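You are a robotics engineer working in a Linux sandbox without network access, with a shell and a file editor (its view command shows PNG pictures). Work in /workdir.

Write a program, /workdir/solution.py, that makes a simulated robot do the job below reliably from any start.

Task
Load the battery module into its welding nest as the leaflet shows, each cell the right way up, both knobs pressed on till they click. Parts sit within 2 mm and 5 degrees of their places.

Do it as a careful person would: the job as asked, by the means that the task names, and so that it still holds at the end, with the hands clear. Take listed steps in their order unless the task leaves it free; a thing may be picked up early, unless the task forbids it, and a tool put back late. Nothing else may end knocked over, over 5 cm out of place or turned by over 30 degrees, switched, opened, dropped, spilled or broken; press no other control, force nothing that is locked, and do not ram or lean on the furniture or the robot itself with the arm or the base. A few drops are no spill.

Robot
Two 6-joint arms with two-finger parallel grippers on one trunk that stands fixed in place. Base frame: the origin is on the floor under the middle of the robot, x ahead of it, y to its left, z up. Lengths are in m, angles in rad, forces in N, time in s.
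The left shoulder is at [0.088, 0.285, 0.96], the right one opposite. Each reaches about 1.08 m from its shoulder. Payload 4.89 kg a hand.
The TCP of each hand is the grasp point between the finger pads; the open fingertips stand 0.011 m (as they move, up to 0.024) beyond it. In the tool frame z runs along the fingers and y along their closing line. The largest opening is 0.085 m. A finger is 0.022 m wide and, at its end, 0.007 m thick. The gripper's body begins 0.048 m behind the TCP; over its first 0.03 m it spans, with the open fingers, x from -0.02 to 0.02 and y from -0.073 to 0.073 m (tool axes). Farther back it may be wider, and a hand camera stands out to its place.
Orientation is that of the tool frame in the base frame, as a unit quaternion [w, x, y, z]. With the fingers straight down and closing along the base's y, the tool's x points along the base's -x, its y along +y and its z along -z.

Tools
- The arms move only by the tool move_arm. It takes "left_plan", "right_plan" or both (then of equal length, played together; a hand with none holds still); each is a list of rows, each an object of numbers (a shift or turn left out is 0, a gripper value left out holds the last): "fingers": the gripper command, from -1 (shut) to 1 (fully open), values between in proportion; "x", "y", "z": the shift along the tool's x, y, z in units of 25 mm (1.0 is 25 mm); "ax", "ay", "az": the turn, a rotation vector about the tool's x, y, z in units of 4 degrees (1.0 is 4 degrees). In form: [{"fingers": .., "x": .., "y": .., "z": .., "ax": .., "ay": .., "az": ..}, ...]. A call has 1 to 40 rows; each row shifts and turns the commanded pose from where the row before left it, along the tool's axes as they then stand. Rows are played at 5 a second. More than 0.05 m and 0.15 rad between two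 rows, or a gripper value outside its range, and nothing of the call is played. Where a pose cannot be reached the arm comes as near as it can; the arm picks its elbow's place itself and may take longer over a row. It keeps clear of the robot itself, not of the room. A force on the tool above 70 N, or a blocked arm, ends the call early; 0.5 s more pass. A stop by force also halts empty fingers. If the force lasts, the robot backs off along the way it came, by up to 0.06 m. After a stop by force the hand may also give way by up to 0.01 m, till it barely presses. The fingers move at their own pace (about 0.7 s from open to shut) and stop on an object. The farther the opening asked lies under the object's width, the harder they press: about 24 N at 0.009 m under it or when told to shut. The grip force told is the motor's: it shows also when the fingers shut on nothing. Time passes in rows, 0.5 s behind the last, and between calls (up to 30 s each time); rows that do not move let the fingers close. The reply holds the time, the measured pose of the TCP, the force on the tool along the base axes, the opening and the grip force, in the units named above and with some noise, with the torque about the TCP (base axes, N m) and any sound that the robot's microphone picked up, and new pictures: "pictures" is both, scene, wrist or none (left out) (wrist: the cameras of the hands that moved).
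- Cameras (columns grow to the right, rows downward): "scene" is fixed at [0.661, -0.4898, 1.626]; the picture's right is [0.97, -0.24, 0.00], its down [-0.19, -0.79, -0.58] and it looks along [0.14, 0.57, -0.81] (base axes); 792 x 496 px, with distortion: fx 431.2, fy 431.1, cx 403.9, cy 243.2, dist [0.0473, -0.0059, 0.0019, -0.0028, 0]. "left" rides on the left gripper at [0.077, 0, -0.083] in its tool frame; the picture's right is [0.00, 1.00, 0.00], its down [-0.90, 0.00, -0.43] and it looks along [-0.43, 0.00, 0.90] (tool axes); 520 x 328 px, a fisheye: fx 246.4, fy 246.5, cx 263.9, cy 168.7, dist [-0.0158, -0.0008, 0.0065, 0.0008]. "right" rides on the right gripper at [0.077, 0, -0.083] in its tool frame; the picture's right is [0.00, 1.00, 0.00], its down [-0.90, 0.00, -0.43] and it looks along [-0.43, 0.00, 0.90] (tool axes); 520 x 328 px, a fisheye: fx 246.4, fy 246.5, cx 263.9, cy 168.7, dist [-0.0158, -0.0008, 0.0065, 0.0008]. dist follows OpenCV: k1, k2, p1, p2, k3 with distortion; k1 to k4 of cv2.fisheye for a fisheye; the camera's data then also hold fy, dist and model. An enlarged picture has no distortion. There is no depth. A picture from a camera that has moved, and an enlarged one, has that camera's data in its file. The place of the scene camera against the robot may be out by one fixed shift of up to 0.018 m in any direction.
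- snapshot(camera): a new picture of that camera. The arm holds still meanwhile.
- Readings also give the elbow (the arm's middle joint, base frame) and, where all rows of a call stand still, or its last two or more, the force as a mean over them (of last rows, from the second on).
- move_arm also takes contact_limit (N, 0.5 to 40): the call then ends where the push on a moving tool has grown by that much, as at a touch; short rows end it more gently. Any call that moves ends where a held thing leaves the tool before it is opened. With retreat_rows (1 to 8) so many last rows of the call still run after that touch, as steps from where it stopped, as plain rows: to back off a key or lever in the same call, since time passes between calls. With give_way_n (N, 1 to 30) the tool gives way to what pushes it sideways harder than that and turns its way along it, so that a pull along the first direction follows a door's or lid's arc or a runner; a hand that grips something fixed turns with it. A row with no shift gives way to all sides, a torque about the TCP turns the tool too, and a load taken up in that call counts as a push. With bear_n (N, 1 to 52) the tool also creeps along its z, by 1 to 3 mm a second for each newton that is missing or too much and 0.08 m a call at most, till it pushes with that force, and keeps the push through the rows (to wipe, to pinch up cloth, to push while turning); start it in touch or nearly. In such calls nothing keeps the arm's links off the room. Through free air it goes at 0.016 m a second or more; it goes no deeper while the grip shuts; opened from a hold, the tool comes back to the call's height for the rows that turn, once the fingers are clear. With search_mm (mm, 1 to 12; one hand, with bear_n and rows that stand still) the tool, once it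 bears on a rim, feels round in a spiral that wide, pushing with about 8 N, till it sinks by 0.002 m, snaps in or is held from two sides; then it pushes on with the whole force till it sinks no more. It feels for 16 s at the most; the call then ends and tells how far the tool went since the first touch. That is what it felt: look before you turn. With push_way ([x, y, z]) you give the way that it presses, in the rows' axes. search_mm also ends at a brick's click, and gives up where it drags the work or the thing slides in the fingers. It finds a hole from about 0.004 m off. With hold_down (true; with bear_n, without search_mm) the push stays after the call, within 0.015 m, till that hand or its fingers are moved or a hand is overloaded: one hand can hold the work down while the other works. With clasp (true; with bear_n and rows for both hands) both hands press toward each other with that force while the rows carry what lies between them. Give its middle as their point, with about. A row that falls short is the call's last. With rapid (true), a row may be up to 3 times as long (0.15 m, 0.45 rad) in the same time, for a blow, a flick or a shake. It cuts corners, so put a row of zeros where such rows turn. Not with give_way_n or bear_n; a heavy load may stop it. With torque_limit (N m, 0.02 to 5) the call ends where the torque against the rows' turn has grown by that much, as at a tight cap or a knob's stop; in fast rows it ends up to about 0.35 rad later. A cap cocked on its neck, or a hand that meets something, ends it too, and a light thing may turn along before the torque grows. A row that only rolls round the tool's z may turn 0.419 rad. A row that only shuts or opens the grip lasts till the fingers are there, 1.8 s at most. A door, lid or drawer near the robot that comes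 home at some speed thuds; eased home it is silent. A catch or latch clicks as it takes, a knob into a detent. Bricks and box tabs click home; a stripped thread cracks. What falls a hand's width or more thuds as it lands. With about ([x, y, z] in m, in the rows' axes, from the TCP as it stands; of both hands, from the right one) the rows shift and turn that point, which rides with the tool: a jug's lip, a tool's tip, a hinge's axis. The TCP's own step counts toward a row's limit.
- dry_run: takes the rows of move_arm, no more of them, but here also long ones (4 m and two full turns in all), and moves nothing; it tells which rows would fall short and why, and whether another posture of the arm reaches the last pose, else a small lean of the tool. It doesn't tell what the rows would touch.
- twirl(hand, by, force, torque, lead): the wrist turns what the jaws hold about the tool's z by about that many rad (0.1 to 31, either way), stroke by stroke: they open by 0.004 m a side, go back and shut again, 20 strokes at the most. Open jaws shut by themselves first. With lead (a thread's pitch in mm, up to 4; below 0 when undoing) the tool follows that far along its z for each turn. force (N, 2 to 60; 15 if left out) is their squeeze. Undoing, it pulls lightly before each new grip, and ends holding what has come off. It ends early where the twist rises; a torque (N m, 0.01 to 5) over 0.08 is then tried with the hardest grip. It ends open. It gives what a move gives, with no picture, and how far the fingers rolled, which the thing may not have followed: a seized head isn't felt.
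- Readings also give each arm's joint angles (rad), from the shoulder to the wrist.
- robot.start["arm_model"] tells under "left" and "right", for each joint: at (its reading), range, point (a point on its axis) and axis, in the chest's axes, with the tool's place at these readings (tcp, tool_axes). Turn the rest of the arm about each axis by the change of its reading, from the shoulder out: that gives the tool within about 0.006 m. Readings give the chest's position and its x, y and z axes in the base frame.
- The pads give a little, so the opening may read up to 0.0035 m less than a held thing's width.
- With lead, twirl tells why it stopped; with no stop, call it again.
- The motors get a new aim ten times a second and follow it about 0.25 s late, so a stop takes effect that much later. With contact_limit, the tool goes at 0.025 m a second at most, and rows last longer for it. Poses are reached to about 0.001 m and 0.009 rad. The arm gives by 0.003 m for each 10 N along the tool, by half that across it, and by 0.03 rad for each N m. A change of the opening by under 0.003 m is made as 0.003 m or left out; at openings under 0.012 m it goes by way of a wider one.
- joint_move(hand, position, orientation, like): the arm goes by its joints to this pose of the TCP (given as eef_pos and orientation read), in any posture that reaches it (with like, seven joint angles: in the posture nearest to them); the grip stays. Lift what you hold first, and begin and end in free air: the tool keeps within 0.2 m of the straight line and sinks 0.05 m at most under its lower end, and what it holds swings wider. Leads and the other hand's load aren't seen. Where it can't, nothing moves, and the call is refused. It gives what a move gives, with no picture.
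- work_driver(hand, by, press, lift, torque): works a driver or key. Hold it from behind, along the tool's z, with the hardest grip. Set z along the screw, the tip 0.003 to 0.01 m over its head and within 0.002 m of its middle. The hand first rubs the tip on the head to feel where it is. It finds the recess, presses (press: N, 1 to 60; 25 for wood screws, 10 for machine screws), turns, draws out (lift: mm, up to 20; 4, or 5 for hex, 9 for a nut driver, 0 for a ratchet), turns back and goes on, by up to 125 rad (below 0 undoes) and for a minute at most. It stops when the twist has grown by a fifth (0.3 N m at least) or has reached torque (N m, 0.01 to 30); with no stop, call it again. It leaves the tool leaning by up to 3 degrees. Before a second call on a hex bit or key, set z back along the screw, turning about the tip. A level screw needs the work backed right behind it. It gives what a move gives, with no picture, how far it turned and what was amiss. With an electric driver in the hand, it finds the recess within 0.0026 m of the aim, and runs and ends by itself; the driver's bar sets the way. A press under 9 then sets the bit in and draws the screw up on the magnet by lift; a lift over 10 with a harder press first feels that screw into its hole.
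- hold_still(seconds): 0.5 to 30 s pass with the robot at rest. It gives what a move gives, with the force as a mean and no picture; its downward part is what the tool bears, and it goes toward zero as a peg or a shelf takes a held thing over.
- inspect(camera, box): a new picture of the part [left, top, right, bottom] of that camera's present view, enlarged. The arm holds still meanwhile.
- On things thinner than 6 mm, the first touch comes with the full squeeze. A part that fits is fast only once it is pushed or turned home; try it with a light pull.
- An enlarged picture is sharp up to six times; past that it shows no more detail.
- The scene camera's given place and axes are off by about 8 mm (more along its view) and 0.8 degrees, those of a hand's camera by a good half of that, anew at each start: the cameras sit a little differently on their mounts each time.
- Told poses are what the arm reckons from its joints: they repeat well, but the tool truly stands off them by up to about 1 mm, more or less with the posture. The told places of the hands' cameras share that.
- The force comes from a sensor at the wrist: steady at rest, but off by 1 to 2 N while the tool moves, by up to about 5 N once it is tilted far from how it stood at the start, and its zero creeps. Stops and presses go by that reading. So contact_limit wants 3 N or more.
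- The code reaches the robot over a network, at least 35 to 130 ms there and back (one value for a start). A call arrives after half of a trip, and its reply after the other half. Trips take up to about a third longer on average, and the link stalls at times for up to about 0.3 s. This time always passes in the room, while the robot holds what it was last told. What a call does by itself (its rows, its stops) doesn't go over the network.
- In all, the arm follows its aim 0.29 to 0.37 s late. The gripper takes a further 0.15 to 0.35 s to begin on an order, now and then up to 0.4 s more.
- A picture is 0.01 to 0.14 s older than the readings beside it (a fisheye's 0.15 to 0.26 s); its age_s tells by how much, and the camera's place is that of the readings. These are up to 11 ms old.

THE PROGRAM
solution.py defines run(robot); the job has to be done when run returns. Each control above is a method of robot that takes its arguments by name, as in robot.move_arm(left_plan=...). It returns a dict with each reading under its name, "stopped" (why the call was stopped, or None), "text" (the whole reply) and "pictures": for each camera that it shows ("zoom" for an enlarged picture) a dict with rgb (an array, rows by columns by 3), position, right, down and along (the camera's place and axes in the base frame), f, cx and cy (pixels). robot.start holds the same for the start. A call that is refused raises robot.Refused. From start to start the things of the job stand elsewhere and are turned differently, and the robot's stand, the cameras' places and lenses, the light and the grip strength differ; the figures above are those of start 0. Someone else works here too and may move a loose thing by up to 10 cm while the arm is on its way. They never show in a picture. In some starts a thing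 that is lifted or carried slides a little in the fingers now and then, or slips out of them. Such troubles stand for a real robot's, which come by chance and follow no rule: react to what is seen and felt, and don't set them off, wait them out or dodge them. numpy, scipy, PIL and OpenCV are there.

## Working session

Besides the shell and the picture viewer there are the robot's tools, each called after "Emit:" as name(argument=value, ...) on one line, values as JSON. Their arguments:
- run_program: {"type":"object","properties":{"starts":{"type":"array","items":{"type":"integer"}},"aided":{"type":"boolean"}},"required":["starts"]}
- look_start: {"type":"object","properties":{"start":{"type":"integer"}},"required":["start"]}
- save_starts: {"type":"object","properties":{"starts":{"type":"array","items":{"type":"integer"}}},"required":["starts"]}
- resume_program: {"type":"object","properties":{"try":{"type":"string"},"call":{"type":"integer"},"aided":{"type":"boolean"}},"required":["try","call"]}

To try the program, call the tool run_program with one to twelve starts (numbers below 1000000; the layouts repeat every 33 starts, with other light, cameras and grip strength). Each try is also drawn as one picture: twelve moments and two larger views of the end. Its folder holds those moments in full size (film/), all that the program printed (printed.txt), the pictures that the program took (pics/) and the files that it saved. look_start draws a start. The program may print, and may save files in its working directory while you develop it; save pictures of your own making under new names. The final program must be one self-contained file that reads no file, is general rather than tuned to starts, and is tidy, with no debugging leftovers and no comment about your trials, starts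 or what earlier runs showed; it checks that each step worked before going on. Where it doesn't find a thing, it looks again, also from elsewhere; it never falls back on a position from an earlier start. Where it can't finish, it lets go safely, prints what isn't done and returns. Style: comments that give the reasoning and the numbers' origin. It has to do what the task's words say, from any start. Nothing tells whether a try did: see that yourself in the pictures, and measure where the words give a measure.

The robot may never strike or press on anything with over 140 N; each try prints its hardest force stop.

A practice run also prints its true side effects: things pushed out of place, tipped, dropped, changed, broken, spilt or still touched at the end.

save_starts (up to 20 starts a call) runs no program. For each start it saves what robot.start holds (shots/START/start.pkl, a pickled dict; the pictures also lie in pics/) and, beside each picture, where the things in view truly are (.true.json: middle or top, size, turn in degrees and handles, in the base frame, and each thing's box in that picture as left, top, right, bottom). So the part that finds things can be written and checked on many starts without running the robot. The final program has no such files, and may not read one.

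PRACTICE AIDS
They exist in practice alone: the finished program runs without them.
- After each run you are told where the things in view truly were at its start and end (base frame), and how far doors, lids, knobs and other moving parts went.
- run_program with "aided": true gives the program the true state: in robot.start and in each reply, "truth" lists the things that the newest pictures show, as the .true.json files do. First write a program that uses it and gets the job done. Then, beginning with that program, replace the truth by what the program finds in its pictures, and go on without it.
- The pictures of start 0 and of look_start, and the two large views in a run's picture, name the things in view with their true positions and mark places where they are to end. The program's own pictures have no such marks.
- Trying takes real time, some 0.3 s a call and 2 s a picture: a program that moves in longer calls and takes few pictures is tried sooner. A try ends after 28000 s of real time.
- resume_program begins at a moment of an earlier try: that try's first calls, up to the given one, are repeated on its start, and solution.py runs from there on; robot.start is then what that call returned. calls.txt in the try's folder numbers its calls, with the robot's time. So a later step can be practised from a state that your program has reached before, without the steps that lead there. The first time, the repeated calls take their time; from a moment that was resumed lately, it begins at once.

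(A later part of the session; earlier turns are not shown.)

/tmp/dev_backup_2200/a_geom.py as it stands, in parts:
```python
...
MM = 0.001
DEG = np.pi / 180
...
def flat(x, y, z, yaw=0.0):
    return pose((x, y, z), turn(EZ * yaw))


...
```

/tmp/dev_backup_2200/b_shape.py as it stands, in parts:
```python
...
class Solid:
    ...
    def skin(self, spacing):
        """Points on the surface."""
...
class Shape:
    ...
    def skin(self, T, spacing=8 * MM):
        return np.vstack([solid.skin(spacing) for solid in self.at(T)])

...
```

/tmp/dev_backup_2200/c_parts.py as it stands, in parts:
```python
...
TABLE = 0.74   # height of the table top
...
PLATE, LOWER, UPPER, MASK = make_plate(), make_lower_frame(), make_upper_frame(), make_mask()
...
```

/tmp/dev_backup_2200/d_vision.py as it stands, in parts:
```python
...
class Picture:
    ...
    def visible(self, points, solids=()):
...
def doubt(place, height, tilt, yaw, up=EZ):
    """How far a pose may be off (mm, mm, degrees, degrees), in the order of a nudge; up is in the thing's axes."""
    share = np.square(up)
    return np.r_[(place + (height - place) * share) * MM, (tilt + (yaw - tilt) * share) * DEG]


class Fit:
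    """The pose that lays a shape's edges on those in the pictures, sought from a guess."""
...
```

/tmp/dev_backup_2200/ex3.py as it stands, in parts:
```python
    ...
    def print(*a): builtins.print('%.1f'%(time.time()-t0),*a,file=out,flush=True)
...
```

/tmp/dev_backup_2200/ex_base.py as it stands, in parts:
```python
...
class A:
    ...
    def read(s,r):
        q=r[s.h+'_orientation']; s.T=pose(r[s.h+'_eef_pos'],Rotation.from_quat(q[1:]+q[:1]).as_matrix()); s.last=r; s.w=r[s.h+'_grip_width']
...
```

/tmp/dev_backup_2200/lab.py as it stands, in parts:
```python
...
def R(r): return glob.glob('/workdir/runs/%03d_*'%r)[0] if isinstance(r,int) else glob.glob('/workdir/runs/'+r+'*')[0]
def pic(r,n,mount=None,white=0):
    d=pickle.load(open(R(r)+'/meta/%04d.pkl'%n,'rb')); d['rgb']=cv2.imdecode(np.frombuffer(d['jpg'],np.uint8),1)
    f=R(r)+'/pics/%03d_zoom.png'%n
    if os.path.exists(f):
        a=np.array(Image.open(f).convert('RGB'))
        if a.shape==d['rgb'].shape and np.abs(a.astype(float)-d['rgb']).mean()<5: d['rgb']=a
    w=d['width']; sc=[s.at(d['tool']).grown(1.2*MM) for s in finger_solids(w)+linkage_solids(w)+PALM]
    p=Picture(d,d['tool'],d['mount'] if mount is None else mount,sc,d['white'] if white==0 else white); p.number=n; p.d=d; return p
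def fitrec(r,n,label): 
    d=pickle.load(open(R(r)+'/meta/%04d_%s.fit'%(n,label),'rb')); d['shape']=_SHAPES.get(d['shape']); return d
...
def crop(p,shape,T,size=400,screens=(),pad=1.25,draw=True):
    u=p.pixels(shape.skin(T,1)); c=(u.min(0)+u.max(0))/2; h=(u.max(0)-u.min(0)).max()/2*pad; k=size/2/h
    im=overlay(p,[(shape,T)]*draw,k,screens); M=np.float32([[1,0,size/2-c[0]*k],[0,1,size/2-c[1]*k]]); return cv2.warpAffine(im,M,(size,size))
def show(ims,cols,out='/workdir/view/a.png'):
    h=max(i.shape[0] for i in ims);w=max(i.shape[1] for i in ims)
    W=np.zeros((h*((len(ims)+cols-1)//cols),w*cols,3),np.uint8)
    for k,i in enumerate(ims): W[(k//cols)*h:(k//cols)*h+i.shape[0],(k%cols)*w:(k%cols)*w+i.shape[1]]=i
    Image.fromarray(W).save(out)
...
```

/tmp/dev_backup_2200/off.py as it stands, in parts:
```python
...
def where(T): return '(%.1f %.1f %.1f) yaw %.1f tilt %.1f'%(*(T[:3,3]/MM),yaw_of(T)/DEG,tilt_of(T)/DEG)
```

Emit:
run_program(starts=[99,100,101,102,103,104,105,106,107,108,109,110])

```text
start 99: the program ran to its end; ended at 1011 s after 463 calls; force stops 0; side effects: none; picture: runs/036_start99/film.png
truly, at the start (base frame, m): insulating plate middle [0.71, -0.228, 0.752], turned -91.0 degrees; lower cell frame middle [1.026, -0.219, 0.774], turned -22.0 degrees; upper cell frame middle [0.854, -0.193, 0.758], turned -91.0 degrees; battery cell middle [0.828, 0.439, 0.775], turned -90.0 degrees; battery cell middle [0.872, 0.484, 0.775], turned 102.0 degrees; battery cell middle [0.828, 0.387, 0.775], turned -90.0 degrees; battery cell middle [0.882, 0.387, 0.775], turned -90.0 degrees; battery cell middle [0.828, 0.335, 0.775], turned -90.0 degrees; battery cell middle [0.882, 0.335, 0.775], turned -90.0 degrees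; battery cell middle [0.828, 0.283, 0.775], turned -90.0 degrees; battery cell middle [0.882, 0.283, 0.775], turned -90.0 degrees; battery cell middle [0.799, 0.201, 0.775], turned 89.0 degrees; battery cell middle [0.882, 0.231, 0.775], turned -90.0 degrees; bridge bus bar middle [0.927, 0.07, 0.746], turned -117.0 degrees; bridge bus bar middle [0.941, 0.156, 0.746], turned -48.0 degrees; terminal bus bar middle [0.63, 0.145, 0.746], turned -124.0 degrees
truly, at the end (base frame, m): insulating plate middle [0.835, 0.06, 0.757], turned -90.0 degrees; lower cell frame middle [0.835, 0.06, 0.788], turned 90.0 degrees; upper cell frame middle [0.835, 0.06, 0.825], turned -90.0 degrees; battery cell middle [0.848, 0.06, 0.794], turned -165.0 degrees; battery cell middle [0.848, 0.086, 0.794], turned 93.0 degrees; battery cell middle [0.848, 0.112, 0.794], turned -135.0 degrees; battery cell middle [0.848, 0.034, 0.794], turned -121.0 degrees; battery cell middle [0.848, 0.008, 0.794], turned -150.0 degrees; battery cell middle [0.822, 0.086, 0.794], turned -36.0 degrees; battery cell middle [0.822, 0.06, 0.794], turned -143.0 degrees; battery cell middle [0.822, 0.034, 0.794], turned -89.0 degrees; battery cell middle [0.822, 0.008, 0.794], turned 67.0 degrees; battery cell middle [0.822, 0.112, 0.794], turned -7.0 degrees; bridge bus bar middle [0.834, 0.099, 0.835], turned 90.0 degrees; bridge bus bar middle [0.835, 0.047, 0.835], turned -90.0 degrees; terminal bus bar middle [0.835, 0.008, 0.835], turned -90.0 degrees
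Trying again: the fingers met something on the way to the welding mask
The module is loaded and both knobs have clicked.

start 100: the program ran to its end; ended at 1789 s after 613 calls; force stops 0; side effects: none; picture: runs/036_start100/film.png
truly, at the start (base frame, m): insulating plate middle [0.735, -0.31, 0.752], turned -90.0 degrees; lower cell frame middle [1.018, -0.345, 0.769], turned 59.0 degrees; upper cell frame middle [0.857, -0.312, 0.758], turned -90.0 degrees; battery cell middle [0.828, 0.339, 0.775], turned -90.0 degrees; battery cell middle [0.97, 0.431, 0.775], turned 9.0 degrees; battery cell middle [0.828, 0.287, 0.775], turned -90.0 degrees; battery cell middle [0.882, 0.287, 0.775], turned -90.0 degrees; battery cell middle [0.828, 0.235, 0.775], turned -90.0 degrees; battery cell middle [0.882, 0.235, 0.775], turned -90.0 degrees; battery cell middle [0.828, 0.183, 0.775], turned -90.0 degrees; battery cell middle [0.882, 0.183, 0.775], turned -90.0 degrees; battery cell middle [0.773, 0.088, 0.775], turned 54.0 degrees; battery cell middle [0.882, 0.131, 0.775], turned -90.0 degrees; bridge bus bar middle [0.683, 0.073, 0.746], turned -168.0 degrees; bridge bus bar middle [0.739, -0.094, 0.746], turned -11.0 degrees; terminal bus bar middle [0.626, 0.154, 0.746], turned -176.0 degrees
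truly, at the end (base frame, m): insulating plate middle [0.835, -0.04, 0.757], turned 90.0 degrees; lower cell frame middle [0.619, -0.038, 0.769], turned 89.0 degrees; upper cell frame middle [0.857, -0.312, 0.758], turned -90.0 degrees; battery cell middle [0.828, 0.339, 0.775], turned -90.0 degrees; battery cell middle [0.97, 0.431, 0.775], turned 9.0 degrees; battery cell middle [0.828, 0.287, 0.775], turned -90.0 degrees; battery cell middle [0.882, 0.287, 0.775], turned -90.0 degrees; battery cell middle [0.828, 0.235, 0.775], turned -90.0 degrees; battery cell middle [0.882, 0.235, 0.775], turned -90.0 degrees; battery cell middle [0.828, 0.183, 0.775], turned -90.0 degrees; battery cell middle [0.882, 0.183, 0.775], turned -90.0 degrees; battery cell middle [0.773, 0.088, 0.775], turned 54.0 degrees; battery cell middle [0.882, 0.131, 0.775], turned -90.0 degrees; bridge bus bar middle [0.683, 0.073, 0.746], turned -168.0 degrees; bridge bus bar middle [0.739, -0.094, 0.746], turned -11.0 degrees; terminal bus bar middle [0.626, 0.154, 0.746], turned -176.0 degrees
Trying again: the lower cell frame is no longer where it was
Trying again: no lower cell frame was found
Trying again: no lower cell frame was found
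Trying again: no lower cell frame was found
Trying again: no lower cell frame was found
Trying again: no lower cell frame was found
Trying again: no lower cell frame was found
Trying again: no lower cell frame was found
Stopped: too many tries. Not done: lower cell frame, cell 1 of the back row, cell 2 of the back row, cell 3 of the back row, cell 4 of the back row, cell 5 of the back row, cell 1 of the front row, cell 2 of the front row, cell 3 of the front row, cell 4 of the front row, cell 5 of the front row, upper cell frame, terminal bus bar, left bridge bus bar, middle bridge bus bar, welding mask, left knob, right knob.

start 101: the program ran to its end; ended at 1248 s after 566 calls; force stops 0; side effects: none; picture: runs/036_start101/film.png
truly, at the start (base frame, m): insulating plate middle [0.735, -0.31, 0.752], turned -90.0 degrees; lower cell frame middle [1.029, -0.318, 0.775], turned -145.0 degrees; upper cell frame middle [0.816, -0.309, 0.758], turned -90.0 degrees; battery cell middle [0.796, 0.404, 0.775], turned 64.0 degrees; battery cell middle [0.875, 0.378, 0.775], turned -15.0 degrees; battery cell middle [0.828, 0.287, 0.775], turned -90.0 degrees; battery cell middle [0.882, 0.287, 0.775], turned -90.0 degrees; battery cell middle [0.828, 0.235, 0.775], turned -90.0 degrees; battery cell middle [0.882, 0.235, 0.775], turned -90.0 degrees; battery cell middle [0.828, 0.183, 0.775], turned -90.0 degrees; battery cell middle [0.882, 0.183, 0.775], turned -90.0 degrees; battery cell middle [0.717, 0.022, 0.775], turned 122.0 degrees; battery cell middle [0.882, 0.131, 0.775], turned -90.0 degrees; bridge bus bar middle [0.637, -0.021, 0.746], turned 170.0 degrees; bridge bus bar middle [0.913, -0.107, 0.746], turned -104.0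 degrees; terminal bus bar middle [0.934, 0.042, 0.746], turned -163.0 degrees
truly, at the end (base frame, m): insulating plate middle [0.835, -0.04, 0.757], turned 90.0 degrees; lower cell frame middle [0.835, -0.04, 0.788], turned -90.0 degrees; upper cell frame middle [0.835, -0.04, 0.825], turned -90.0 degrees; battery cell middle [0.848, -0.014, 0.794], turned 176.0 degrees; battery cell middle [0.848, -0.066, 0.794], turned -121.0 degrees; battery cell middle [0.822, 0.012, 0.794], turned -51.0 degrees; battery cell middle [0.822, -0.014, 0.794], turned 1.0 degrees; battery cell middle [0.822, -0.04, 0.794], turned -115.0 degrees; battery cell middle [0.822, -0.066, 0.794], turned -43.0 degrees; battery cell middle [0.848, -0.092, 0.794], turned -55.0 degrees; battery cell middle [0.822, -0.092, 0.794], turned -115.0 degrees; battery cell middle [0.848, 0.012, 0.794], turned 92.0 degrees; battery cell middle [0.848, -0.04, 0.794], turned -165.0 degrees; bridge bus bar middle [0.835, -0.001, 0.835], turned 90.0 degrees; bridge bus bar middle [0.835, -0.053, 0.835], turned -91.0 degrees; welding mask middle [0.835, -0.04, 0.841], turned 90.0 degrees
Trying again: the battery cell slipped out of the fingers
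Trying again: the battery cell slipped out of the fingers
Trying again: the upper cell frame slipped out of the fingers
Trying again: the terminal bus bar slipped out of the fingers
The module is loaded and both knobs have clicked.

start 102: the program ran to its end; ended at 1011 s after 487 calls; force stops 0; side effects: none; picture: runs/036_start102/film.png
truly, at the start (base frame, m): insulating plate middle [0.736, -0.325, 0.752], turned -88.0 degrees; lower cell frame middle [0.905, -0.337, 0.779], turned -89.0 degrees; upper cell frame middle [0.826, -0.36, 0.758], turned -90.0 degrees; battery cell middle [0.828, 0.289, 0.775], turned -90.0 degrees; battery cell middle [0.882, 0.289, 0.775], turned -90.0 degrees; battery cell middle [0.828, 0.237, 0.775], turned -90.0 degrees; battery cell middle [0.882, 0.237, 0.775], turned -90.0 degrees; battery cell middle [0.828, 0.185, 0.775], turned -90.0 degrees; battery cell middle [0.917, 0.175, 0.775], turned 51.0 degrees; battery cell middle [0.828, 0.133, 0.775], turned -90.0 degrees; battery cell middle [0.882, 0.133, 0.775], turned -90.0 degrees; battery cell middle [0.828, 0.081, 0.775], turned -90.0 degrees; battery cell middle [0.882, 0.081, 0.775], turned -90.0 degrees; bridge bus bar middle [0.981, 0.188, 0.746], turned -82.0 degrees; bridge bus bar middle [0.923, -0.107, 0.746], turned 179.0 degrees; terminal bus bar middle [0.632, -0.22, 0.746], turned 62.0 degrees
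truly, at the end (base frame, m): insulating plate middle [0.835, -0.09, 0.757], turned -90.0 degrees; lower cell frame middle [0.835, -0.09, 0.788], turned -90.0 degrees; upper cell frame middle [0.835, -0.09, 0.825], turned -90.0 degrees; battery cell middle [0.848, -0.064, 0.794], turned -14.0 degrees; battery cell middle [0.848, -0.116, 0.794], turned -15.0 degrees; battery cell middle [0.822, -0.038, 0.794], turned -45.0 degrees; battery cell middle [0.822, -0.064, 0.794], turned -9.0 degrees; battery cell middle [0.822, -0.09, 0.794], turned -31.0 degrees; battery cell middle [0.822, -0.116, 0.794], turned 116.0 degrees; battery cell middle [0.848, -0.09, 0.794], turned -45.0 degrees; battery cell middle [0.822, -0.142, 0.794], turned -114.0 degrees; battery cell middle [0.848, -0.038, 0.794], turned -89.0 degrees; battery cell middle [0.848, -0.142, 0.794], turned 165.0 degrees; bridge bus bar middle [0.835, -0.051, 0.835], turned -90.0 degrees; bridge bus bar middle [0.835, -0.103, 0.835], turned 90.0 degrees; terminal bus bar middle [0.835, -0.143, 0.835], turned -90.0 degrees
Trying again: the bridge bus bar doesn't go in
Trying again: the fingers missed the bridge bus bar
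The module is loaded and both knobs have clicked.

start 103: the program ran to its end; ended at 1046 s after 495 calls; force stops 0; side effects: none; picture: runs/036_start103/film.png
truly, at the start (base frame, m): insulating plate middle [0.746, -0.36, 0.752], turned -92.0 degrees; lower cell frame middle [1.069, -0.354, 0.769], turned 61.0 degrees; upper cell frame middle [0.901, -0.342, 0.758], turned -94.0 degrees; battery cell middle [0.828, 0.289, 0.775], turned -90.0 degrees; battery cell middle [0.923, 0.246, 0.775], turned -151.0 degrees; battery cell middle [0.828, 0.237, 0.775], turned -90.0 degrees; battery cell middle [0.882, 0.237, 0.775], turned -90.0 degrees; battery cell middle [0.828, 0.185, 0.775], turned -90.0 degrees; battery cell middle [0.882, 0.185, 0.775], turned -90.0 degrees; battery cell middle [0.828, 0.133, 0.775], turned -90.0 degrees; battery cell middle [0.882, 0.133, 0.775], turned -90.0 degrees; battery cell middle [0.85, 0.031, 0.775], turned -161.0 degrees; battery cell middle [0.882, 0.081, 0.775], turned -90.0 degrees; bridge bus bar middle [0.921, -0.098, 0.746], turned 27.0 degrees; bridge bus bar middle [0.725, 0.112, 0.746], turned -132.0 degrees; terminal bus bar middle [0.728, -0.037, 0.746], turned 22.0 degrees
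truly, at the end (base frame, m): insulating plate middle [0.835, -0.09, 0.757], turned -90.0 degrees; lower cell frame middle [0.835, -0.09, 0.788], turned 90.0 degrees; upper cell frame middle [0.835, -0.09, 0.825], turned -90.0 degrees; battery cell middle [0.848, -0.064, 0.794], turned -12.0 degrees; battery cell middle [0.822, -0.116, 0.794], turned -99.0 degrees; battery cell middle [0.848, -0.116, 0.794], turned -15.0 degrees; battery cell middle [0.822, -0.064, 0.794], turned -32.0 degrees; battery cell middle [0.822, -0.038, 0.794], turned -45.0 degrees; battery cell middle [0.822, -0.09, 0.794], turned -116.0 degrees; battery cell middle [0.848, -0.09, 0.794], turned -52.0 degrees; battery cell middle [0.822, -0.142, 0.794], turned -115.0 degrees; battery cell middle [0.848, -0.038, 0.794], turned -131.0 degrees; bridge bus bar middle [0.835, -0.104, 0.835], turned -90.0 degrees; bridge bus bar middle [0.835, -0.051, 0.835], turned -90.0 degrees; terminal bus bar middle [0.835, -0.143, 0.835], turned -90.0 degrees; welding mask middle [0.835, -0.09, 0.841], turned -90.0 degrees
Trying again: the insulating plate slipped out of the fingers
Trying again: the battery cell slipped out of the fingers
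Trying again: the terminal bus bar slipped out of the fingers
The module is loaded and both knobs have clicked.

start 104: the program ran to its end; ended at 976 s after 437 calls; force stops 0; side effects: none; picture: runs/036_start104/film.png
truly, at the start (base frame, m): insulating plate middle [0.696, -0.29, 0.752], turned -93.0 degrees; lower cell frame middle [0.973, -0.398, 0.775], turned 155.0 degrees; upper cell frame middle [0.914, -0.168, 0.748], turned 52.0 degrees; battery cell middle [0.708, 0.376, 0.775], turned 76.0 degrees; battery cell middle [0.955, 0.326, 0.775], turned -62.0 degrees; battery cell middle [0.828, 0.287, 0.775], turned -90.0 degrees; battery cell middle [0.961, 0.18, 0.775], turned -170.0 degrees; battery cell middle [0.828, 0.235, 0.775], turned -90.0 degrees; battery cell middle [0.882, 0.235, 0.775], turned -90.0 degrees; battery cell middle [0.743, 0.195, 0.775], turned 164.0 degrees; battery cell middle [0.882, 0.183, 0.775], turned -90.0 degrees; battery cell middle [0.8, 0.092, 0.775], turned 166.0 degrees; battery cell middle [0.876, 0.093, 0.775], turned -152.0 degrees; bridge bus bar middle [0.725, 0.281, 0.746], turned 43.0 degrees; bridge bus bar middle [0.662, 0.026, 0.746], turned -134.0 degrees; terminal bus bar middle [0.612, -0.11, 0.746], turned 92.0 degrees
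truly, at the end (base frame, m): insulating plate middle [0.835, -0.04, 0.757], turned 90.0 degrees; lower cell frame middle [0.835, -0.04, 0.788], turned -90.0 degrees; upper cell frame middle [0.835, -0.04, 0.825], turned -90.0 degrees; battery cell middle [0.848, 0.012, 0.794], turned 32.0 degrees; battery cell middle [0.848, -0.014, 0.794], turned -133.0 degrees; battery cell middle [0.848, -0.066, 0.794], turned -16.0 degrees; battery cell middle [0.822, -0.092, 0.794], turned 154.0 degrees; battery cell middle [0.822, 0.012, 0.794], turned -45.0 degrees; battery cell middle [0.822, -0.014, 0.794], turned -7.0 degrees; battery cell middle [0.848, -0.092, 0.794], turned -166.0 degrees; battery cell middle [0.822, -0.04, 0.794], turned -113.0 degrees; battery cell middle [0.848, -0.04, 0.794], turned -119.0 degrees; battery cell middle [0.822, -0.066, 0.794], turned -99.0 degrees; bridge bus bar middle [0.835, -0.053, 0.835], turned 90.0 degrees; bridge bus bar middle [0.835, -0.001, 0.835], turned -90.0 degrees; terminal bus bar middle [0.835, -0.093, 0.835], turned -90.0 degrees
The module is loaded and both knobs have clicked.

start 105: the program ran to its end; ended at 874 s after 417 calls; force stops 0; side effects: none; picture: runs/036_start105/film.png
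truly, at the start (base frame, m): insulating plate middle [0.731, -0.428, 0.752], turned -92.0 degrees; lower cell frame middle [0.933, -0.325, 0.776], turned -98.0 degrees; upper cell frame middle [0.826, -0.41, 0.758], turned -90.0 degrees; battery cell middle [0.828, 0.239, 0.775], turned -90.0 degrees; battery cell middle [1.024, 0.262, 0.775], turned 57.0 degrees; battery cell middle [0.828, 0.187, 0.775], turned -90.0 degrees; battery cell middle [0.882, 0.187, 0.775], turned -90.0 degrees; battery cell middle [0.828, 0.135, 0.775], turned -90.0 degrees; battery cell middle [0.882, 0.135, 0.775], turned -90.0 degrees; battery cell middle [0.828, 0.083, 0.775], turned -90.0 degrees; battery cell middle [0.882, 0.083, 0.775], turned -90.0 degrees; battery cell middle [0.781, -0.016, 0.775], turned -112.0 degrees; battery cell middle [0.882, 0.031, 0.775], turned -90.0 degrees; bridge bus bar middle [0.735, -0.149, 0.746], turned 37.0 degrees; bridge bus bar middle [0.634, -0.088, 0.746], turned -67.0 degrees; terminal bus bar middle [1.017, 0.027, 0.746], turned 70.0 degrees
truly, at the end (base frame, m): insulating plate middle [0.835, -0.14, 0.757], turned -90.0 degrees; lower cell frame middle [0.835, -0.14, 0.788], turned -90.0 degrees; upper cell frame middle [0.835, -0.14, 0.825], turned -90.0 degrees; battery cell middle [0.848, -0.114, 0.794], turned -45.0 degrees; battery cell middle [0.822, -0.192, 0.794], turned 14.0 degrees; battery cell middle [0.848, -0.166, 0.794], turned -44.0 degrees; battery cell middle [0.822, -0.114, 0.794], turned -82.0 degrees; battery cell middle [0.822, -0.088, 0.794], turned -97.0 degrees; battery cell middle [0.822, -0.166, 0.794], turned 47.0 degrees; battery cell middle [0.848, -0.14, 0.794], turned -75.0 degrees; battery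 cell middle [0.822, -0.14, 0.794], turned -80.0 degrees; battery cell middle [0.848, -0.088, 0.794], turned -112.0 degrees; battery cell middle [0.848, -0.192, 0.794], turned 135.0 degrees; bridge bus bar middle [0.835, -0.102, 0.835], turned 90.0 degrees; bridge bus bar middle [0.835, -0.153, 0.835], turned -90.0 degrees; welding mask middle [0.835, -0.14, 0.841], turned -90.0 degrees
The module is loaded and both knobs have clicked.

start 106: the program ran to its end; ended at 971 s after 467 calls; force stops 0; side effects: none; picture: runs/036_start106/film.png
truly, at the start (base frame, m): insulating plate middle [0.72, -0.29, 0.752], turned -89.0 degrees; lower cell frame middle [0.955, -0.376, 0.778], turned 81.0 degrees; upper cell frame middle [0.831, -0.31, 0.758], turned -93.0 degrees; battery cell middle [0.828, 0.339, 0.775], turned -90.0 degrees; battery cell middle [0.882, 0.339, 0.775], turned -90.0 degrees; battery cell middle [0.828, 0.287, 0.775], turned -90.0 degrees; battery cell middle [0.882, 0.287, 0.775], turned -90.0 degrees; battery cell middle [0.828, 0.235, 0.775], turned -90.0 degrees; battery cell middle [0.882, 0.235, 0.775], turned -90.0 degrees; battery cell middle [0.828, 0.183, 0.775], turned -90.0 degrees; battery cell middle [0.926, 0.186, 0.775], turned 155.0 degrees; battery cell middle [0.828, 0.131, 0.775], turned -90.0 degrees; battery cell middle [0.882, 0.131, 0.775], turned -90.0 degrees; bridge bus bar middle [0.629, -0.172, 0.746], turned 128.0 degrees; bridge bus bar middle [0.674, 0.014, 0.746], turned -62.0 degrees; terminal bus bar middle [0.72, 0.182, 0.746], turned -102.0 degrees
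truly, at the end (base frame, m): insulating plate middle [0.835, -0.04, 0.757], turned 90.0 degrees; lower cell frame middle [0.835, -0.04, 0.788], turned 90.0 degrees; upper cell frame middle [0.835, -0.04, 0.825], turned -90.0 degrees; battery cell middle [0.848, 0.012, 0.794], turned -135.0 degrees; battery cell middle [0.848, -0.014, 0.794], turned -60.0 degrees; battery cell middle [0.848, -0.066, 0.794], turned -15.0 degrees; battery cell middle [0.822, -0.014, 0.794], turned -7.0 degrees; battery cell middle [0.822, 0.012, 0.794], turned -45.0 degrees; battery cell middle [0.822, -0.04, 0.794], turned -113.0 degrees; battery cell middle [0.848, -0.092, 0.794], turned -60.0 degrees; battery cell middle [0.822, -0.066, 0.794], turned -34.0 degrees; battery cell middle [0.848, -0.04, 0.794], turned -45.0 degrees; battery cell middle [0.822, -0.092, 0.794], turned -115.0 degrees; bridge bus bar middle [0.835, -0.052, 0.835], turned 90.0 degrees; bridge bus bar middle [0.836, -0.002, 0.835], turned -90.0 degrees; terminal bus bar middle [0.835, -0.092, 0.835], turned -90.0 degrees
The module is loaded and both knobs have clicked.

start 107: the program ran to its end; ended at 1012 s after 462 calls; force stops 0; side effects: none; picture: runs/036_start107/film.png
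truly, at the start (base frame, m): insulating plate middle [0.688, -0.312, 0.752], turned -89.0 degrees; lower cell frame middle [1.075, -0.335, 0.769], turned 104.0 degrees; upper cell frame middle [0.87, -0.345, 0.758], turned -89.0 degrees; battery cell middle [0.828, 0.339, 0.775], turned -90.0 degrees; battery cell middle [0.882, 0.339, 0.775], turned -90.0 degrees; battery cell middle [0.828, 0.287, 0.775], turned -90.0 degrees; battery cell middle [0.966, 0.265, 0.775], turned -162.0 degrees; battery cell middle [0.828, 0.235, 0.775], turned -90.0 degrees; battery cell middle [0.882, 0.235, 0.775], turned -90.0 degrees; battery cell middle [0.828, 0.183, 0.775], turned -90.0 degrees; battery cell middle [0.882, 0.183, 0.775], turned -90.0 degrees; battery cell middle [0.828, 0.131, 0.775], turned -90.0 degrees; battery cell middle [0.882, 0.131, 0.775], turned -90.0 degrees; bridge bus bar middle [0.698, 0.135, 0.746], turned 88.0 degrees; bridge bus bar middle [0.718, -0.042, 0.746], turned -120.0 degrees; terminal bus bar middle [0.916, -0.183, 0.746], turned -132.0 degrees
truly, at the end (base frame, m): insulating plate middle [0.835, -0.04, 0.757], turned 90.0 degrees; lower cell frame middle [0.835, -0.04, 0.788], turned 90.0 degrees; upper cell frame middle [0.835, -0.04, 0.825], turned -90.0 degrees; battery cell middle [0.848, 0.012, 0.794], turned -135.0 degrees; battery cell middle [0.848, -0.014, 0.794], turned -60.0 degrees; battery cell middle [0.848, -0.066, 0.794], turned -15.0 degrees; battery cell middle [0.822, -0.066, 0.794], turned 41.0 degrees; battery cell middle [0.822, 0.012, 0.794], turned -45.0 degrees; battery cell middle [0.822, -0.014, 0.794], turned -9.0 degrees; battery cell middle [0.848, -0.092, 0.794], turned -60.0 degrees;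 battery cell middle [0.822, -0.04, 0.794], turned -113.0 degrees; battery cell middle [0.848, -0.04, 0.794], turned -45.0 degrees; battery cell middle [0.822, -0.092, 0.794], turned -115.0 degrees; bridge bus bar middle [0.835, -0.002, 0.835], turned 90.0 degrees; bridge bus bar middle [0.835, -0.052, 0.835], turned -90.0 degrees; terminal bus bar middle [0.835, -0.092, 0.835], turned -89.0 degrees
Trying again: the fingers missed the lower cell frame
The module is loaded and both knobs have clicked.

start 108: the program ran to its end; ended at 876 s after 405 calls; force stops 0; side effects: none; picture: runs/036_start108/film.png
truly, at the start (base frame, m): insulating plate middle [0.774, -0.308, 0.752], turned -90.0 degrees; lower cell frame middle [0.692, -0.333, 0.769], turned -91.0 degrees; upper cell frame middle [0.876, -0.31, 0.758], turned -90.0 degrees; battery cell middle [0.878, 0.339, 0.775], turned -90.0 degrees; battery cell middle [0.943, 0.374, 0.775], turned 103.0 degrees; battery cell middle [0.878, 0.287, 0.775], turned -90.0 degrees; battery cell middle [0.932, 0.287, 0.775], turned -90.0 degrees; battery cell middle [0.878, 0.235, 0.775], turned -90.0 degrees; battery cell middle [0.932, 0.235, 0.775], turned -90.0 degrees; battery cell middle [0.878, 0.183, 0.775], turned -90.0 degrees; battery cell middle [0.932, 0.183, 0.775], turned -90.0 degrees; battery cell middle [0.807, -0.02, 0.775], turned 24.0 degrees; battery cell middle [0.932, 0.131, 0.775], turned -90.0 degrees; bridge bus bar middle [0.769, 0.092, 0.746], turned -139.0 degrees; bridge bus bar middle [0.792, 0.192, 0.746], turned -80.0 degrees; terminal bus bar middle [0.782, -0.175, 0.746], turned -117.0 degrees
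truly, at the end (base frame, m): insulating plate middle [0.885, -0.04, 0.757], turned 90.0 degrees; lower cell frame middle [0.885, -0.04, 0.788], turned 90.0 degrees; upper cell frame middle [0.885, -0.04, 0.825], turned -90.0 degrees; battery cell middle [0.898, 0.012, 0.794], turned -135.0 degrees; battery cell middle [0.898, -0.014, 0.794], turned 48.0 degrees; battery cell middle [0.898, -0.066, 0.794], turned -60.0 degrees; battery cell middle [0.872, -0.014, 0.794], turned -81.0 degrees; battery cell middle [0.872, 0.012, 0.794], turned -60.0 degrees; battery cell middle [0.872, -0.04, 0.794], turned -140.0 degrees; battery cell middle [0.898, -0.092, 0.794], turned -60.0 degrees; battery cell middle [0.872, -0.066, 0.794], turned -127.0 degrees; battery cell middle [0.898, -0.04, 0.794], turned 9.0 degrees; battery cell middle [0.872, -0.092, 0.794], turned -115.0 degrees; bridge bus bar middle [0.885, -0.001, 0.835], turned -90.0 degrees; bridge bus bar middle [0.885, -0.052, 0.835], turned -90.0 degrees; terminal bus bar middle [0.885, -0.092, 0.835], turned -90.0 degrees
The module is loaded and both knobs have clicked.

start 109: the program ran to its end; ended at 1212 s after 538 calls; force stops 0; side effects: none; picture: runs/036_start109/film.png
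truly, at the start (base frame, m): insulating plate middle [0.69, -0.395, 0.752], turned -91.0 degrees; lower cell frame middle [0.99, -0.398, 0.777], turned -43.0 degrees; upper cell frame middle [0.826, -0.36, 0.758], turned -90.0 degrees; battery cell middle [0.791, 0.284, 0.775], turned 58.0 degrees; battery cell middle [0.945, 0.334, 0.775], turned -9.0 degrees; battery cell middle [0.828, 0.237, 0.775], turned -90.0 degrees; battery cell middle [0.882, 0.237, 0.775], turned -90.0 degrees; battery cell middle [0.828, 0.185, 0.775], turned -90.0 degrees; battery cell middle [0.882, 0.185, 0.775], turned -90.0 degrees; battery cell middle [0.828, 0.133, 0.775], turned -90.0 degrees; battery cell middle [0.882, 0.133, 0.775], turned -90.0 degrees; battery cell middle [0.796, 0.031, 0.775], turned 58.0 degrees; battery cell middle [0.882, 0.081, 0.775], turned -90.0 degrees; bridge bus bar middle [0.941, -0.07, 0.746], turned -90.0 degrees; bridge bus bar middle [0.655, 0.019, 0.746], turned -6.0 degrees; terminal bus bar middle [0.766, -0.114, 0.746], turned -12.0 degrees
truly, at the end (base frame, m): insulating plate middle [0.835, -0.09, 0.757], turned -90.0 degrees; lower cell frame middle [0.835, -0.09, 0.788], turned 90.0 degrees; upper cell frame middle [0.835, -0.09, 0.825], turned -90.0 degrees; battery cell middle [0.848, -0.116, 0.794], turned -164.0 degrees; battery cell middle [0.848, -0.064, 0.794], turned 75.0 degrees; battery cell middle [0.822, -0.038, 0.794], turned -44.0 degrees; battery cell middle [0.822, -0.064, 0.794], turned -7.0 degrees; battery cell middle [0.822, -0.142, 0.794], turned -113.0 degrees; battery cell middle [0.822, -0.116, 0.794], turned -89.0 degrees; battery cell middle [0.848, -0.09, 0.794], turned -57.0 degrees; battery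 cell middle [0.822, -0.09, 0.794], turned -149.0 degrees; battery cell middle [0.848, -0.038, 0.794], turned 42.0 degrees; battery cell middle [0.848, -0.142, 0.794], turned 166.0 degrees; bridge bus bar middle [0.835, -0.103, 0.835], turned -90.0 degrees; bridge bus bar middle [0.835, -0.051, 0.835], turned 90.0 degrees; terminal bus bar middle [0.835, -0.143, 0.835], turned -90.0 degrees
Trying again: the battery cell slipped out of the fingers
Trying again: the terminal bus bar slipped out of the fingers
The module is loaded and both knobs have clicked.

start 110: the program ran to its end; ended at 832 s after 406 calls; force stops 0; side effects: none; picture: runs/036_start110/film.png
truly, at the start (base frame, m): insulating plate middle [0.748, -0.36, 0.752], turned -91.0 degrees; lower cell frame middle [0.915, -0.45, 0.776], turned -100.0 degrees; upper cell frame middle [0.826, -0.36, 0.758], turned -90.0 degrees; battery cell middle [0.828, 0.289, 0.775], turned -90.0 degrees; battery cell middle [0.882, 0.289, 0.775], turned -90.0 degrees; battery cell middle [0.828, 0.237, 0.775], turned -90.0 degrees; battery cell middle [0.916, 0.233, 0.775], turned -59.0 degrees; battery cell middle [0.828, 0.185, 0.775], turned -90.0 degrees; battery cell middle [0.972, 0.179, 0.775], turned -37.0 degrees; battery cell middle [0.828, 0.133, 0.775], turned -90.0 degrees; battery cell middle [0.882, 0.133, 0.775], turned -90.0 degrees; battery cell middle [0.828, 0.081, 0.775], turned -90.0 degrees; battery cell middle [0.882, 0.081, 0.775], turned -90.0 degrees; bridge bus bar middle [0.945, 0.056, 0.746], turned -111.0 degrees; bridge bus bar middle [0.912, -0.169, 0.746], turned 172.0 degrees; terminal bus bar middle [0.706, -0.127, 0.746], turned -21.0 degrees
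truly, at the end (base frame, m): insulating plate middle [0.835, -0.09, 0.757], turned -90.0 degrees; lower cell frame middle [0.835, -0.09, 0.788], turned -90.0 degrees; upper cell frame middle [0.835, -0.09, 0.825], turned -90.0 degrees; battery cell middle [0.848, -0.064, 0.794], turned -15.0 degrees; battery cell middle [0.848, -0.116, 0.794], turned -30.0 degrees; battery cell middle [0.822, -0.038, 0.794], turned -38.0 degrees; battery cell middle [0.822, -0.064, 0.794], turned 37.0 degrees; battery cell middle [0.822, -0.09, 0.794], turned -114.0 degrees; battery cell middle [0.822, -0.142, 0.794], turned -66.0 degrees; battery cell middle [0.822, -0.116, 0.794], turned -10.0 degrees; bridge bus bar middle [0.836, -0.051, 0.835], turned -90.0 degrees; bridge bus bar middle [0.836, -0.103, 0.835], turned 90.0 degrees; terminal bus bar middle [0.835, -0.142, 0.835], turned -90.0 degrees; welding mask middle [0.835, -0.09, 0.841], turned -90.0 degrees; lock knob middle [0.835, -0.01, 0.863], turned -53.0 degrees; lock knob middle [0.835, -0.17, 0.863], turned -148.0 degrees
The module is loaded and both knobs have clicked.
```

```bash
cd /workdir; grep -av "^ *[0-9]* c[0-9]* t[0-9]*    " runs/036_start100/log.txt | grep -av "battery\|found \(bridge\|term\|knob\|upper\|weld\)\|fit stack\|height" | cut -c1-220 | sed -n 8,36p; for r in 99 102 107; do echo == $r; grep -a -B7 -A1 MISHAP runs/036_start$r/log.txt | cut -c1-230; done
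```

```text
 121 c28 t53 found rails (832.1 -310.3 740.0) yaw 0.3 tilt 0.0 score 0.94 merit 0.65
 148 c34 t70 fit nest nest score 0.85 merit 0.85 n 820 moved [-0.4 -1.5 -0.5 | 0.00 0.00 -0.48] err [0.1 0.1 0.3 | 0.05 0.05 0.07] (834.9 -39.1 754.5) yaw -90.0 tilt 0.0 pics [30, 32, 34]
 149 c34 t70 mount left [2.3 5.5 7.1 | -0.09 0.06 0.17] change [-0.3 -0.1 0.1 | -0.02 0.05 -0.24] nest (835.0 -39.4 754.4) yaw -89.8 tilt 0.0
 149 c34 t70 fit nest nest score 0.87 merit 0.86 n 820 moved [0.3 0.1 -0.1 | 0.00 -0.00 0.22] err [0.0 0.0 0.0 | 0.01 0.01 0.01] (835.0 -39.4 754.4) yaw -89.8 tilt 0.0 pics [30, 32, 34]
 158 c41 t84 fit nest nest score 0.89 merit 0.88 n 778 moved [1.0 0.9 1.2 | 0.01 -0.00 0.07] err [0.1 0.1 0.4 | 0.05 0.05 0.07] (835.9 -40.4 756.2) yaw -89.7 tilt 0.0 pics [37, 39, 41]
 159 c41 t84 mount right [-3.4 6.0 6.0 | 0.37 -0.34 -0.06] change [-0.4 0.1 -0.0 | 0.06 0.15 -0.16] nest (835.7 -40.4 756.2) yaw -89.4 tilt 0.0
 159 c41 t84 fit nest nest score 0.89 merit 0.88 n 778 moved [-0.1 -0.2 -0.0 | 0.01 -0.00 0.25] err [0.0 0.0 0.0 | 0.01 0.01 0.01] (835.7 -40.4 756.2) yaw -89.4 tilt 0.0 pics [37, 39, 41]
 159 c41 t84 marks [1. 0. 1. 0. 1.]
 159 c41 t84 === checkpoint insulating plate
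 250 c43 t106 fetch insulating plate (735.9 -310.2 751.8) yaw -89.8 tilt 1.0 right G(8 0 22) pitch 11 heading -90 open 68 gap 0.0 cost 0.84+0.35
 254 c45 t113 fit sight insulating plate score 1.00 merit 1.00 n 162 moved [-0.1 -0.7 -0.7 | -0.38 0.81 0.18] err [0.2 0.1 0.4 | 1.33 0.44 0.10] (735.3 -310.1 751.0) yaw -89.6 tilt 0.1 pics [45]
 259 c48 t123 put insulating plate right G(7 0 22) pitch 10 heading 90 open 68 gap 2.0 cost 0.00+1.70
 265 c50 t130 fit load insulating plate score 1.00 merit 0.78 n 98 moved [0.2 0.0 -0.8 | -0.00 -0.32 0.02] err [0.2 0.1 0.5 | 0.58 0.53 0.13] (835.7 -40.3 878.5) yaw 91.0 tilt 0.6 pics [50]
 272 c57 t140 fit load insulating plate score 1.00 merit 0.77 n 95 moved [0.0 0.0 0.0 | 0.00 -0.74 0.00] err [0.2 0.1 0.5 | 0.59 0.52 0.13] (835.5 -40.3 856.1) yaw 90.4 tilt 0.8 pics [57]
 281 c65 t156 fit seated insulating plate score 0.92 merit 0.87 n 147 moved [-0.3 0.3 -0.5 | 0.10 -0.14 -0.09] err [0.3 0.1 0.6 | 1.18 0.53 0.10] (836.4 -40.4 755.7) yaw -89.6 tilt 0.2 pics [65]
 282 c65 t156 === checkpoint lower cell frame
 291 c65 t156 fetch lower cell frame (1018.5 -345.4 741.6) yaw -121.1 tilt 0.2 right G(-7 0 25) pitch 30 heading 59 open 68 gap 0.0 cost 1.44+1.46
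 296 c67 t162 fit sight lower cell frame score 0.70 merit 0.63 n 291 moved [0.3 0.3 -0.3 | 0.02 -0.00 0.18] err [0.2 0.1 0.5 | 0.28 0.27 0.13] (1018.5 -345.8 741.4) yaw -120.9 tilt 0.3 pics [67]
 302 c70 t172 set down (636.0 -80.4 740.0) yaw 90.6 tilt 0.0 right G(-7 0 25) pitch 30 heading 91 open 68 gap 0.0 cost 1.44+0.33
 308 c72 t177 fit load lower cell frame score 0.44 merit 0.34 n 221 moved [1.0 0.0 -0.6 | -0.27 -0.28 0.26] err [0.5 0.2 0.6 | 0.37 0.52 0.21] (637.0 -78.8 823.5) yaw 90.8 tilt 0.8 pics [72]
 316 c76 t188 fit sight lower cell frame score 0.64 merit 0.58 n 291 moved [-0.6 -0.4 0.0 | -0.04 -0.00 -0.34] err [0.2 0.2 0.4 | 0.27 0.27 0.14] (636.4 -80.9 740.0) yaw 90.2 tilt 0.0 pics [76]
 316 c76 t188 === checkpoint lower cell frame
 318 c78 t191 fetch lower cell frame (636.4 -80.9 740.0) yaw 90.2 tilt 0.0 right G(8 0 25) pitch 10 heading 90 open 68 gap 0.0 cost 0.24+0.12
 323 c80 t193 fit sight lower cell frame score 0.18 merit 0.16 n 296 moved [30.0 6.3 -0.0 | -0.00 0.02 -0.19] err [0.8 0.3 0.7 | 0.30 0.30 0.40] (630.0 -50.9 740.0) yaw 90.0 tilt 0.0 pics [80]
 323 c80 t193 MISHAP the lower cell frame is no longer where it was
 573 c100 t252 fit seated lower cell frame score 0.20 merit 0.18 n 261 moved [0.0 -1.7 -9.5 | 1.36 0.12 0.10] err [0.9 0.6 1.6 | 0.98 1.18 0.32] (834.4 -40.4 750.8) yaw -89.5 tilt 1.4 pics [100]
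 575 c102 t255 fit seated lower cell frame score 0.17 merit 0.16 n 312 moved [0.2 0.1 4.0 | -0.16 -0.55 0.01] err [0.7 0.3 1.9 | 0.76 0.86 0.29] (836.1 -40.5 764.3) yaw -89.6 tilt 0.6 pics [102]
1156 c155 t388 === checkpoint lower cell frame
1156 c155 t388 MISHAP no lower cell frame was found
== 99
 952 c386 t857 fit stack stack score 0.69 merit 0.38 n 287 moved [-0.7 0.2 -0.3 | 0.00 0.00 0.23] err [0.2 0.2 0.4 | 0.05 0.05 0.11] (835.2 59.4 755.1) yaw -89.9 tilt 0.0 pics [386]
 952 c386 t857 fetch welding mask (717.3 299.1 740.0) yaw -77.3 tilt 0.0 left G(10 0 28) pitch 0 heading 103 open 68 gap 0.0 cost 0.08+0.37
 953 c387 t859    l 8r  (714.8 308.6 855.1) err [-0.2 -0.4 0.6 | 0.29 -0.38 0.11] F [0.2, -0.5, -0.5] M [0.08, 0.02, 0.0] w 68.4 0.0  
 954 c388 t859 fit sight welding mask score 0.91 merit 0.91 n 234 moved [0.3 -1.3 0.0 | 0.00 0.03 -0.05] err [0.3 0.1 0.4 | 0.29 0.21 0.13] (716.1 298.5 740.0) yaw -77.4 tilt 0.0 pics [388]
 956 c389 t864    l 22r {'contact_limit': 4} (714.3 308.7 776.7) err [0.3 0.5 -9.0 | -0.16 -0.05 -0.43] F [-0.4, -0.2, 0.6] M [0.04, -0.1, 0.01] w 68.4 0.6 stopped in row 19 (left hand): the force on the tool changed by as much as
 957 c390 t865    l 1r  (714.3 308.7 776.7) err [0.0 0.0 0.0 | 0.16 0.02 0.00] F [-0.5, -0.1, 1.0] M [0.02, -0.12, 0.0] w 68.4 0.3  
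 958 c391 t867    l 7r  (713.4 307.7 856.1) err [-0.4 -0.6 -0.4 | 0.16 -0.02 0.06] F [0.0, -0.4, 0.0] M [0.05, 0.0, -0.02] w 68.4 0.1  
 958 c391 t867 MISHAP the fingers met something on the way to the welding mask
 959 c392 t870    l 11r  (519.3 449.5 1079.1) err [0.7 -0.5 0.9 | -0.34 -0.23 -0.00] F [0.6, -0.2, -0.1] M [0.04, 0.07, 0.0] w 68.4 0.1  
== 102
1125 c369 t800    r 3r {'contact_limit': 4} (834.9 -98.5 869.2) err [-0.9 0.2 -0.2 | 0.12 0.37 0.04] F [0.4, 0.5, -1.0] M [-0.1, 0.07, -0.03] w 48.4 21.8  
1126 c370 t800 fit stack stack score 0.73 merit 0.27 n 132 moved [-0.7 -0.0 -0.3 | 0.01 -0.00 0.10] err [0.2 0.1 0.4 | 0.05 0.05 0.13] (834.1 -89.3 754.3) yaw -89.6 tilt 0.0 pics [370]
1127 c371 t802    r 5r {'contact_limit': 4} (833.7 -99.8 864.1) err [0.4 -0.6 0.2 | 0.05 -0.19 0.00] F [0.7, 0.6, -0.7] M [-0.11, 0.1, -0.01] w 48.4 21.6  
1130 c372 t804    r 10r {'contact_limit': 10} (833.9 -99.9 858.4) err [0.2 -0.2 -0.6 | -0.08 0.08 -0.01] F [0.7, 0.7, 2.1] M [-0.2, 0.08, 0.01] w 48.4 21.5  
1130 c372 t804 bar height 2.1 [ 0.    0.1   2.8  -0.09 -0.02  0.02]
1133 c373 t806    r 4r {'contact_limit': 10} (833.8 -99.9 858.3) err [0.1 0.1 -0.5 | 0.00 0.00 0.00] F [0.7, 0.8, 3.6] M [-0.24, 0.08, 0.01] w 48.4 21.6  
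1133 c373 t806 bar height 2.0 [ 0.    0.2   4.3  -0.13 -0.02  0.02]
1133 c373 t806 MISHAP the bridge bus bar doesn't go in
1133 c373 t806 set down (714.0 -90.0 740.0) yaw -89.7 tilt 0.0 right G(-3 0 28) pitch 10 heading -90 open 56 gap 0.0 cost 0.00+0.15
--
1165 c397 t844    l 10r  (519.9 449.8 1080.8) err [0.1 -0.2 -0.8 | -0.11 0.11 -0.11] F [0.7, 0.1, 0.4] M [0.01, 0.09, 0.0] w 85.2 0.0  
1167 c398 t848    r 14r  (716.3 -92.3 855.9) err [-1.4 -1.9 0.4 | 0.17 0.22 0.31] F [0.2, 1.1, 0.5] M [-0.18, 0.04, 0.0] w 18.4 0.0  
1168 c399 t848 fit sight bridge bus bar score 1.00 merit 1.00 n 97 moved [0.2 -0.2 -0.2 | -0.06 -0.03 0.03] err [0.1 0.2 0.5 | 0.28 0.29 0.30] (714.6 -90.8 739.6) yaw -89.5 tilt 0.1 pics [399]
1170 c400 t854    r 23r {'contact_limit': 4} (714.5 -90.4 767.8) err [0.2 0.4 0.0 | 0.14 0.16 -0.12] F [0.3, 0.6, 0.4] M [-0.13, 0.05, 0.0] w 18.0 0.0  
1171 c401 t856    r 1r  (714.4 -89.5 767.8) err [0.1 0.9 -0.0 | 0.00 0.00 0.00] F [0.7, 0.2, 0.4] M [-0.08, 0.11, -0.01] w 0.0 16.9  
1172 c402 t857    r 1r  (714.4 -89.5 767.8) err [0.0 0.0 0.0 | 0.00 0.00 0.00] F [0.6, 0.5, 0.3] M [-0.12, 0.09, -0.01] w 18.0 0.0  
1173 c403 t859    r 7r  (714.7 -91.4 857.1) err [-0.0 -0.8 -0.8 | -0.43 0.05 -0.12] F [0.8, 0.3, 0.2] M [-0.06, 0.11, -0.03] w 18.0 0.0  
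1173 c403 t859 MISHAP the fingers missed the bridge bus bar
1174 c404 t862    r 12r  (739.3 -507.1 1075.3) err [3.2 0.1 -0.2 | 0.04 -0.33 0.29] F [0.6, 0.6, 0.6] M [-0.13, 0.09, 0.0] w 85.2 0.1  
== 107
 371 c84 t202 fetch lower cell frame (1076.6 -336.0 740.0) yaw -76.4 tilt 0.0 right G(82 11 57) pitch -37 heading -176 open 33 gap 0.0 cost 5.19+0.85
 373 c85 t208    r 15r  (1047.7 -258.8 885.1) err [-0.7 0.1 0.5 | -0.23 -0.23 -0.31] F [-0.2, 2.4, 0.5] M [-0.23, 0.1, -0.27] w 33.3 0.1  
 374 c86 t208 fit sight lower cell frame score 0.90 merit 0.88 n 354 moved [-0.1 -0.4 -0.9 | -0.04 0.07 0.18] err [0.2 0.2 0.3 | 0.23 0.20 0.16] (1076.1 -336.0 739.1) yaw -76.2 tilt 0.1 pics [86]
 377 c87 t213    r 23r {'contact_limit': 4} (1046.8 -259.2 797.3) err [-1.1 -0.2 -0.5 | 0.25 0.09 0.05] F [0.1, 1.9, 0.3] M [-0.19, 0.12, -0.22] w 33.3 0.1  
 378 c88 t215    r 1r  (1046.8 -259.2 797.3) err [0.0 0.0 0.0 | 0.00 0.00 0.00] F [0.4, 2.1, 0.6] M [-0.23, 0.16, -0.24] w 0.0 32.3  
 379 c89 t216    r 1r  (1046.8 -259.2 797.3) err [0.0 0.0 0.0 | 0.00 0.00 0.00] F [0.3, 2.3, 0.4] M [-0.24, 0.13, -0.25] w 32.9 0.1  
 380 c90 t218    r 7r  (1045.4 -258.7 884.8) err [1.0 0.5 -0.0 | 0.25 0.09 0.05] F [-0.1, 2.2, -0.5] M [-0.21, 0.0, -0.26] w 32.9 0.1  
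 380 c90 t218 MISHAP the fingers missed the lower cell frame
 381 c91 t222    r 12r  (743.8 -509.9 1073.4) err [-2.0 -1.9 0.8 | -0.12 -0.20 -0.42] F [0.7, -0.4, -0.6] M [0.07, 0.12, 0.01] w 84.7 0.1  
```

```bash
cd /workdir; export OPENBLAS_NUM_THREADS=1; for k in sight load seated; do echo -n "$k: "; grep -ah "fit $k lower" runs/02[78]_*/log.txt runs/036*/log.txt | awk '{for(i=1;i<NF;i++) if($i=="score") print $(i+1)}' | sort -n | tr '\n' ' '; echo; done; echo -n "found: "; grep -ah "found lower" runs/02[78]_*/log.txt runs/036*/log.txt | awk '{for(i=1;i<NF;i++) if($i=="score") print $(i+1)}' | sort -n | tr '\n' ' '; python3 - <<'E'
exec(open('/workdir/dev/lab.py').read())
r='036_start100'; T=flat(0.619,-0.038,TABLE,89*DEG)
ns=sorted(int(os.path.basename(f)[:4]) for f in glob.glob(R(r)+'/meta/*.pkl')); ns=[n for n in ns if 80<=n<=155]
ims=[]
for n in ns:
    p=pic(r,n)
    if p.visible(LOWER.skin(T,1)).mean()>0.9:
        f=Fit(LOWER,T,[p],doubt(3,1,0.5,2),4*MM); print(n,'%.2f %.2f'%(f.score,f.merit),where(f.T)); ims.append(crop(p,LOWER,f.T,500))
for n,l in ((72,'load'),(76,'sight')):
    d=fitrec(r,n,l); ims.append(crop(pic(r,n),LOWER,d['T'],500))
show(ims[:4]+ims[-2:],3)
E
```

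```text
sight: 0.18 0.62 0.64 0.67 0.70 0.70 0.70 0.71 0.72 0.72 0.74 0.74 0.75 0.76 0.76 0.77 0.78 0.78 0.78 0.78 0.79 0.79 0.79 0.80 0.80 0.80 0.81 0.81 0.82 0.83 0.83 0.83 0.84 0.84 0.87 0.87 0.88 0.88 0.89 0.89 0.89 0.89 0.90 0.90 0.90 0.90 0.90 0.91 0.91 0.91 0.92 0.92 0.92 0.92 0.93 0.93 0.93 0.93 0.93 0.93 0.94 0.95 0.95 0.95 0.95 0.95 0.96 0.96 0.97 
load: 0.44 0.54 0.58 0.58 0.58 0.59 0.60 0.60 0.61 0.61 0.61 0.61 0.61 0.62 0.62 0.62 0.63 0.63 0.63 0.63 0.64 0.64 0.64 0.64 0.64 0.64 0.64 0.65 0.65 0.65 0.65 0.66 0.66 0.66 0.66 0.66 0.67 0.67 0.67 0.67 0.68 0.68 0.68 0.68 0.68 0.68 0.68 0.68 0.68 0.69 0.69 0.69 0.69 0.70 0.70 0.70 0.70 0.70 0.71 0.71 0.71 0.72 0.79 0.79 0.79 0.79 0.79 0.80 0.80 0.80 0.80 0.80 0.81 0.81 0.81 0.82 0.83 0.83 0.84 0.85 0.86 0.87 0.88 0.92 
seated: 0.13 0.13 0.15 0.17 0.17 0.18 0.20 0.20 0.20 0.20 0.20 0.20 0.20 0.23 0.76 0.81 0.84 0.84 0.84 0.85 0.85 0.86 0.86 0.86 0.87 0.88 0.88 0.88 0.89 0.89 0.89 0.89 0.89 0.89 0.89 0.89 0.89 0.90 0.90 0.90 0.90 0.90 0.91 0.91 0.91 0.91 0.91 0.91 
found: 0.61 0.61 0.64 0.66 0.70 0.70 0.70 0.71 0.74 0.74 0.75 0.77 0.77 0.78 0.78 0.79 0.82 0.83 0.83 0.84 0.84 0.85 0.87 0.87 0.87 0.87 0.88 0.88 0.88 0.90 0.90 0.90 0.90 0.91 0.91 0.91 0.92 0.92 0.92 0.92 0.93 0.93 0.95 0.96 0.96 88 0.47 0.46 (618.4 -38.8 740.0) yaw 89.4 tilt 0.1
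128 0.48 0.47 (617.6 -39.1 740.0) yaw 89.6 tilt 0.0
146 0.47 0.47 (618.5 -38.9 740.0) yaw 89.4 tilt 0.0
```

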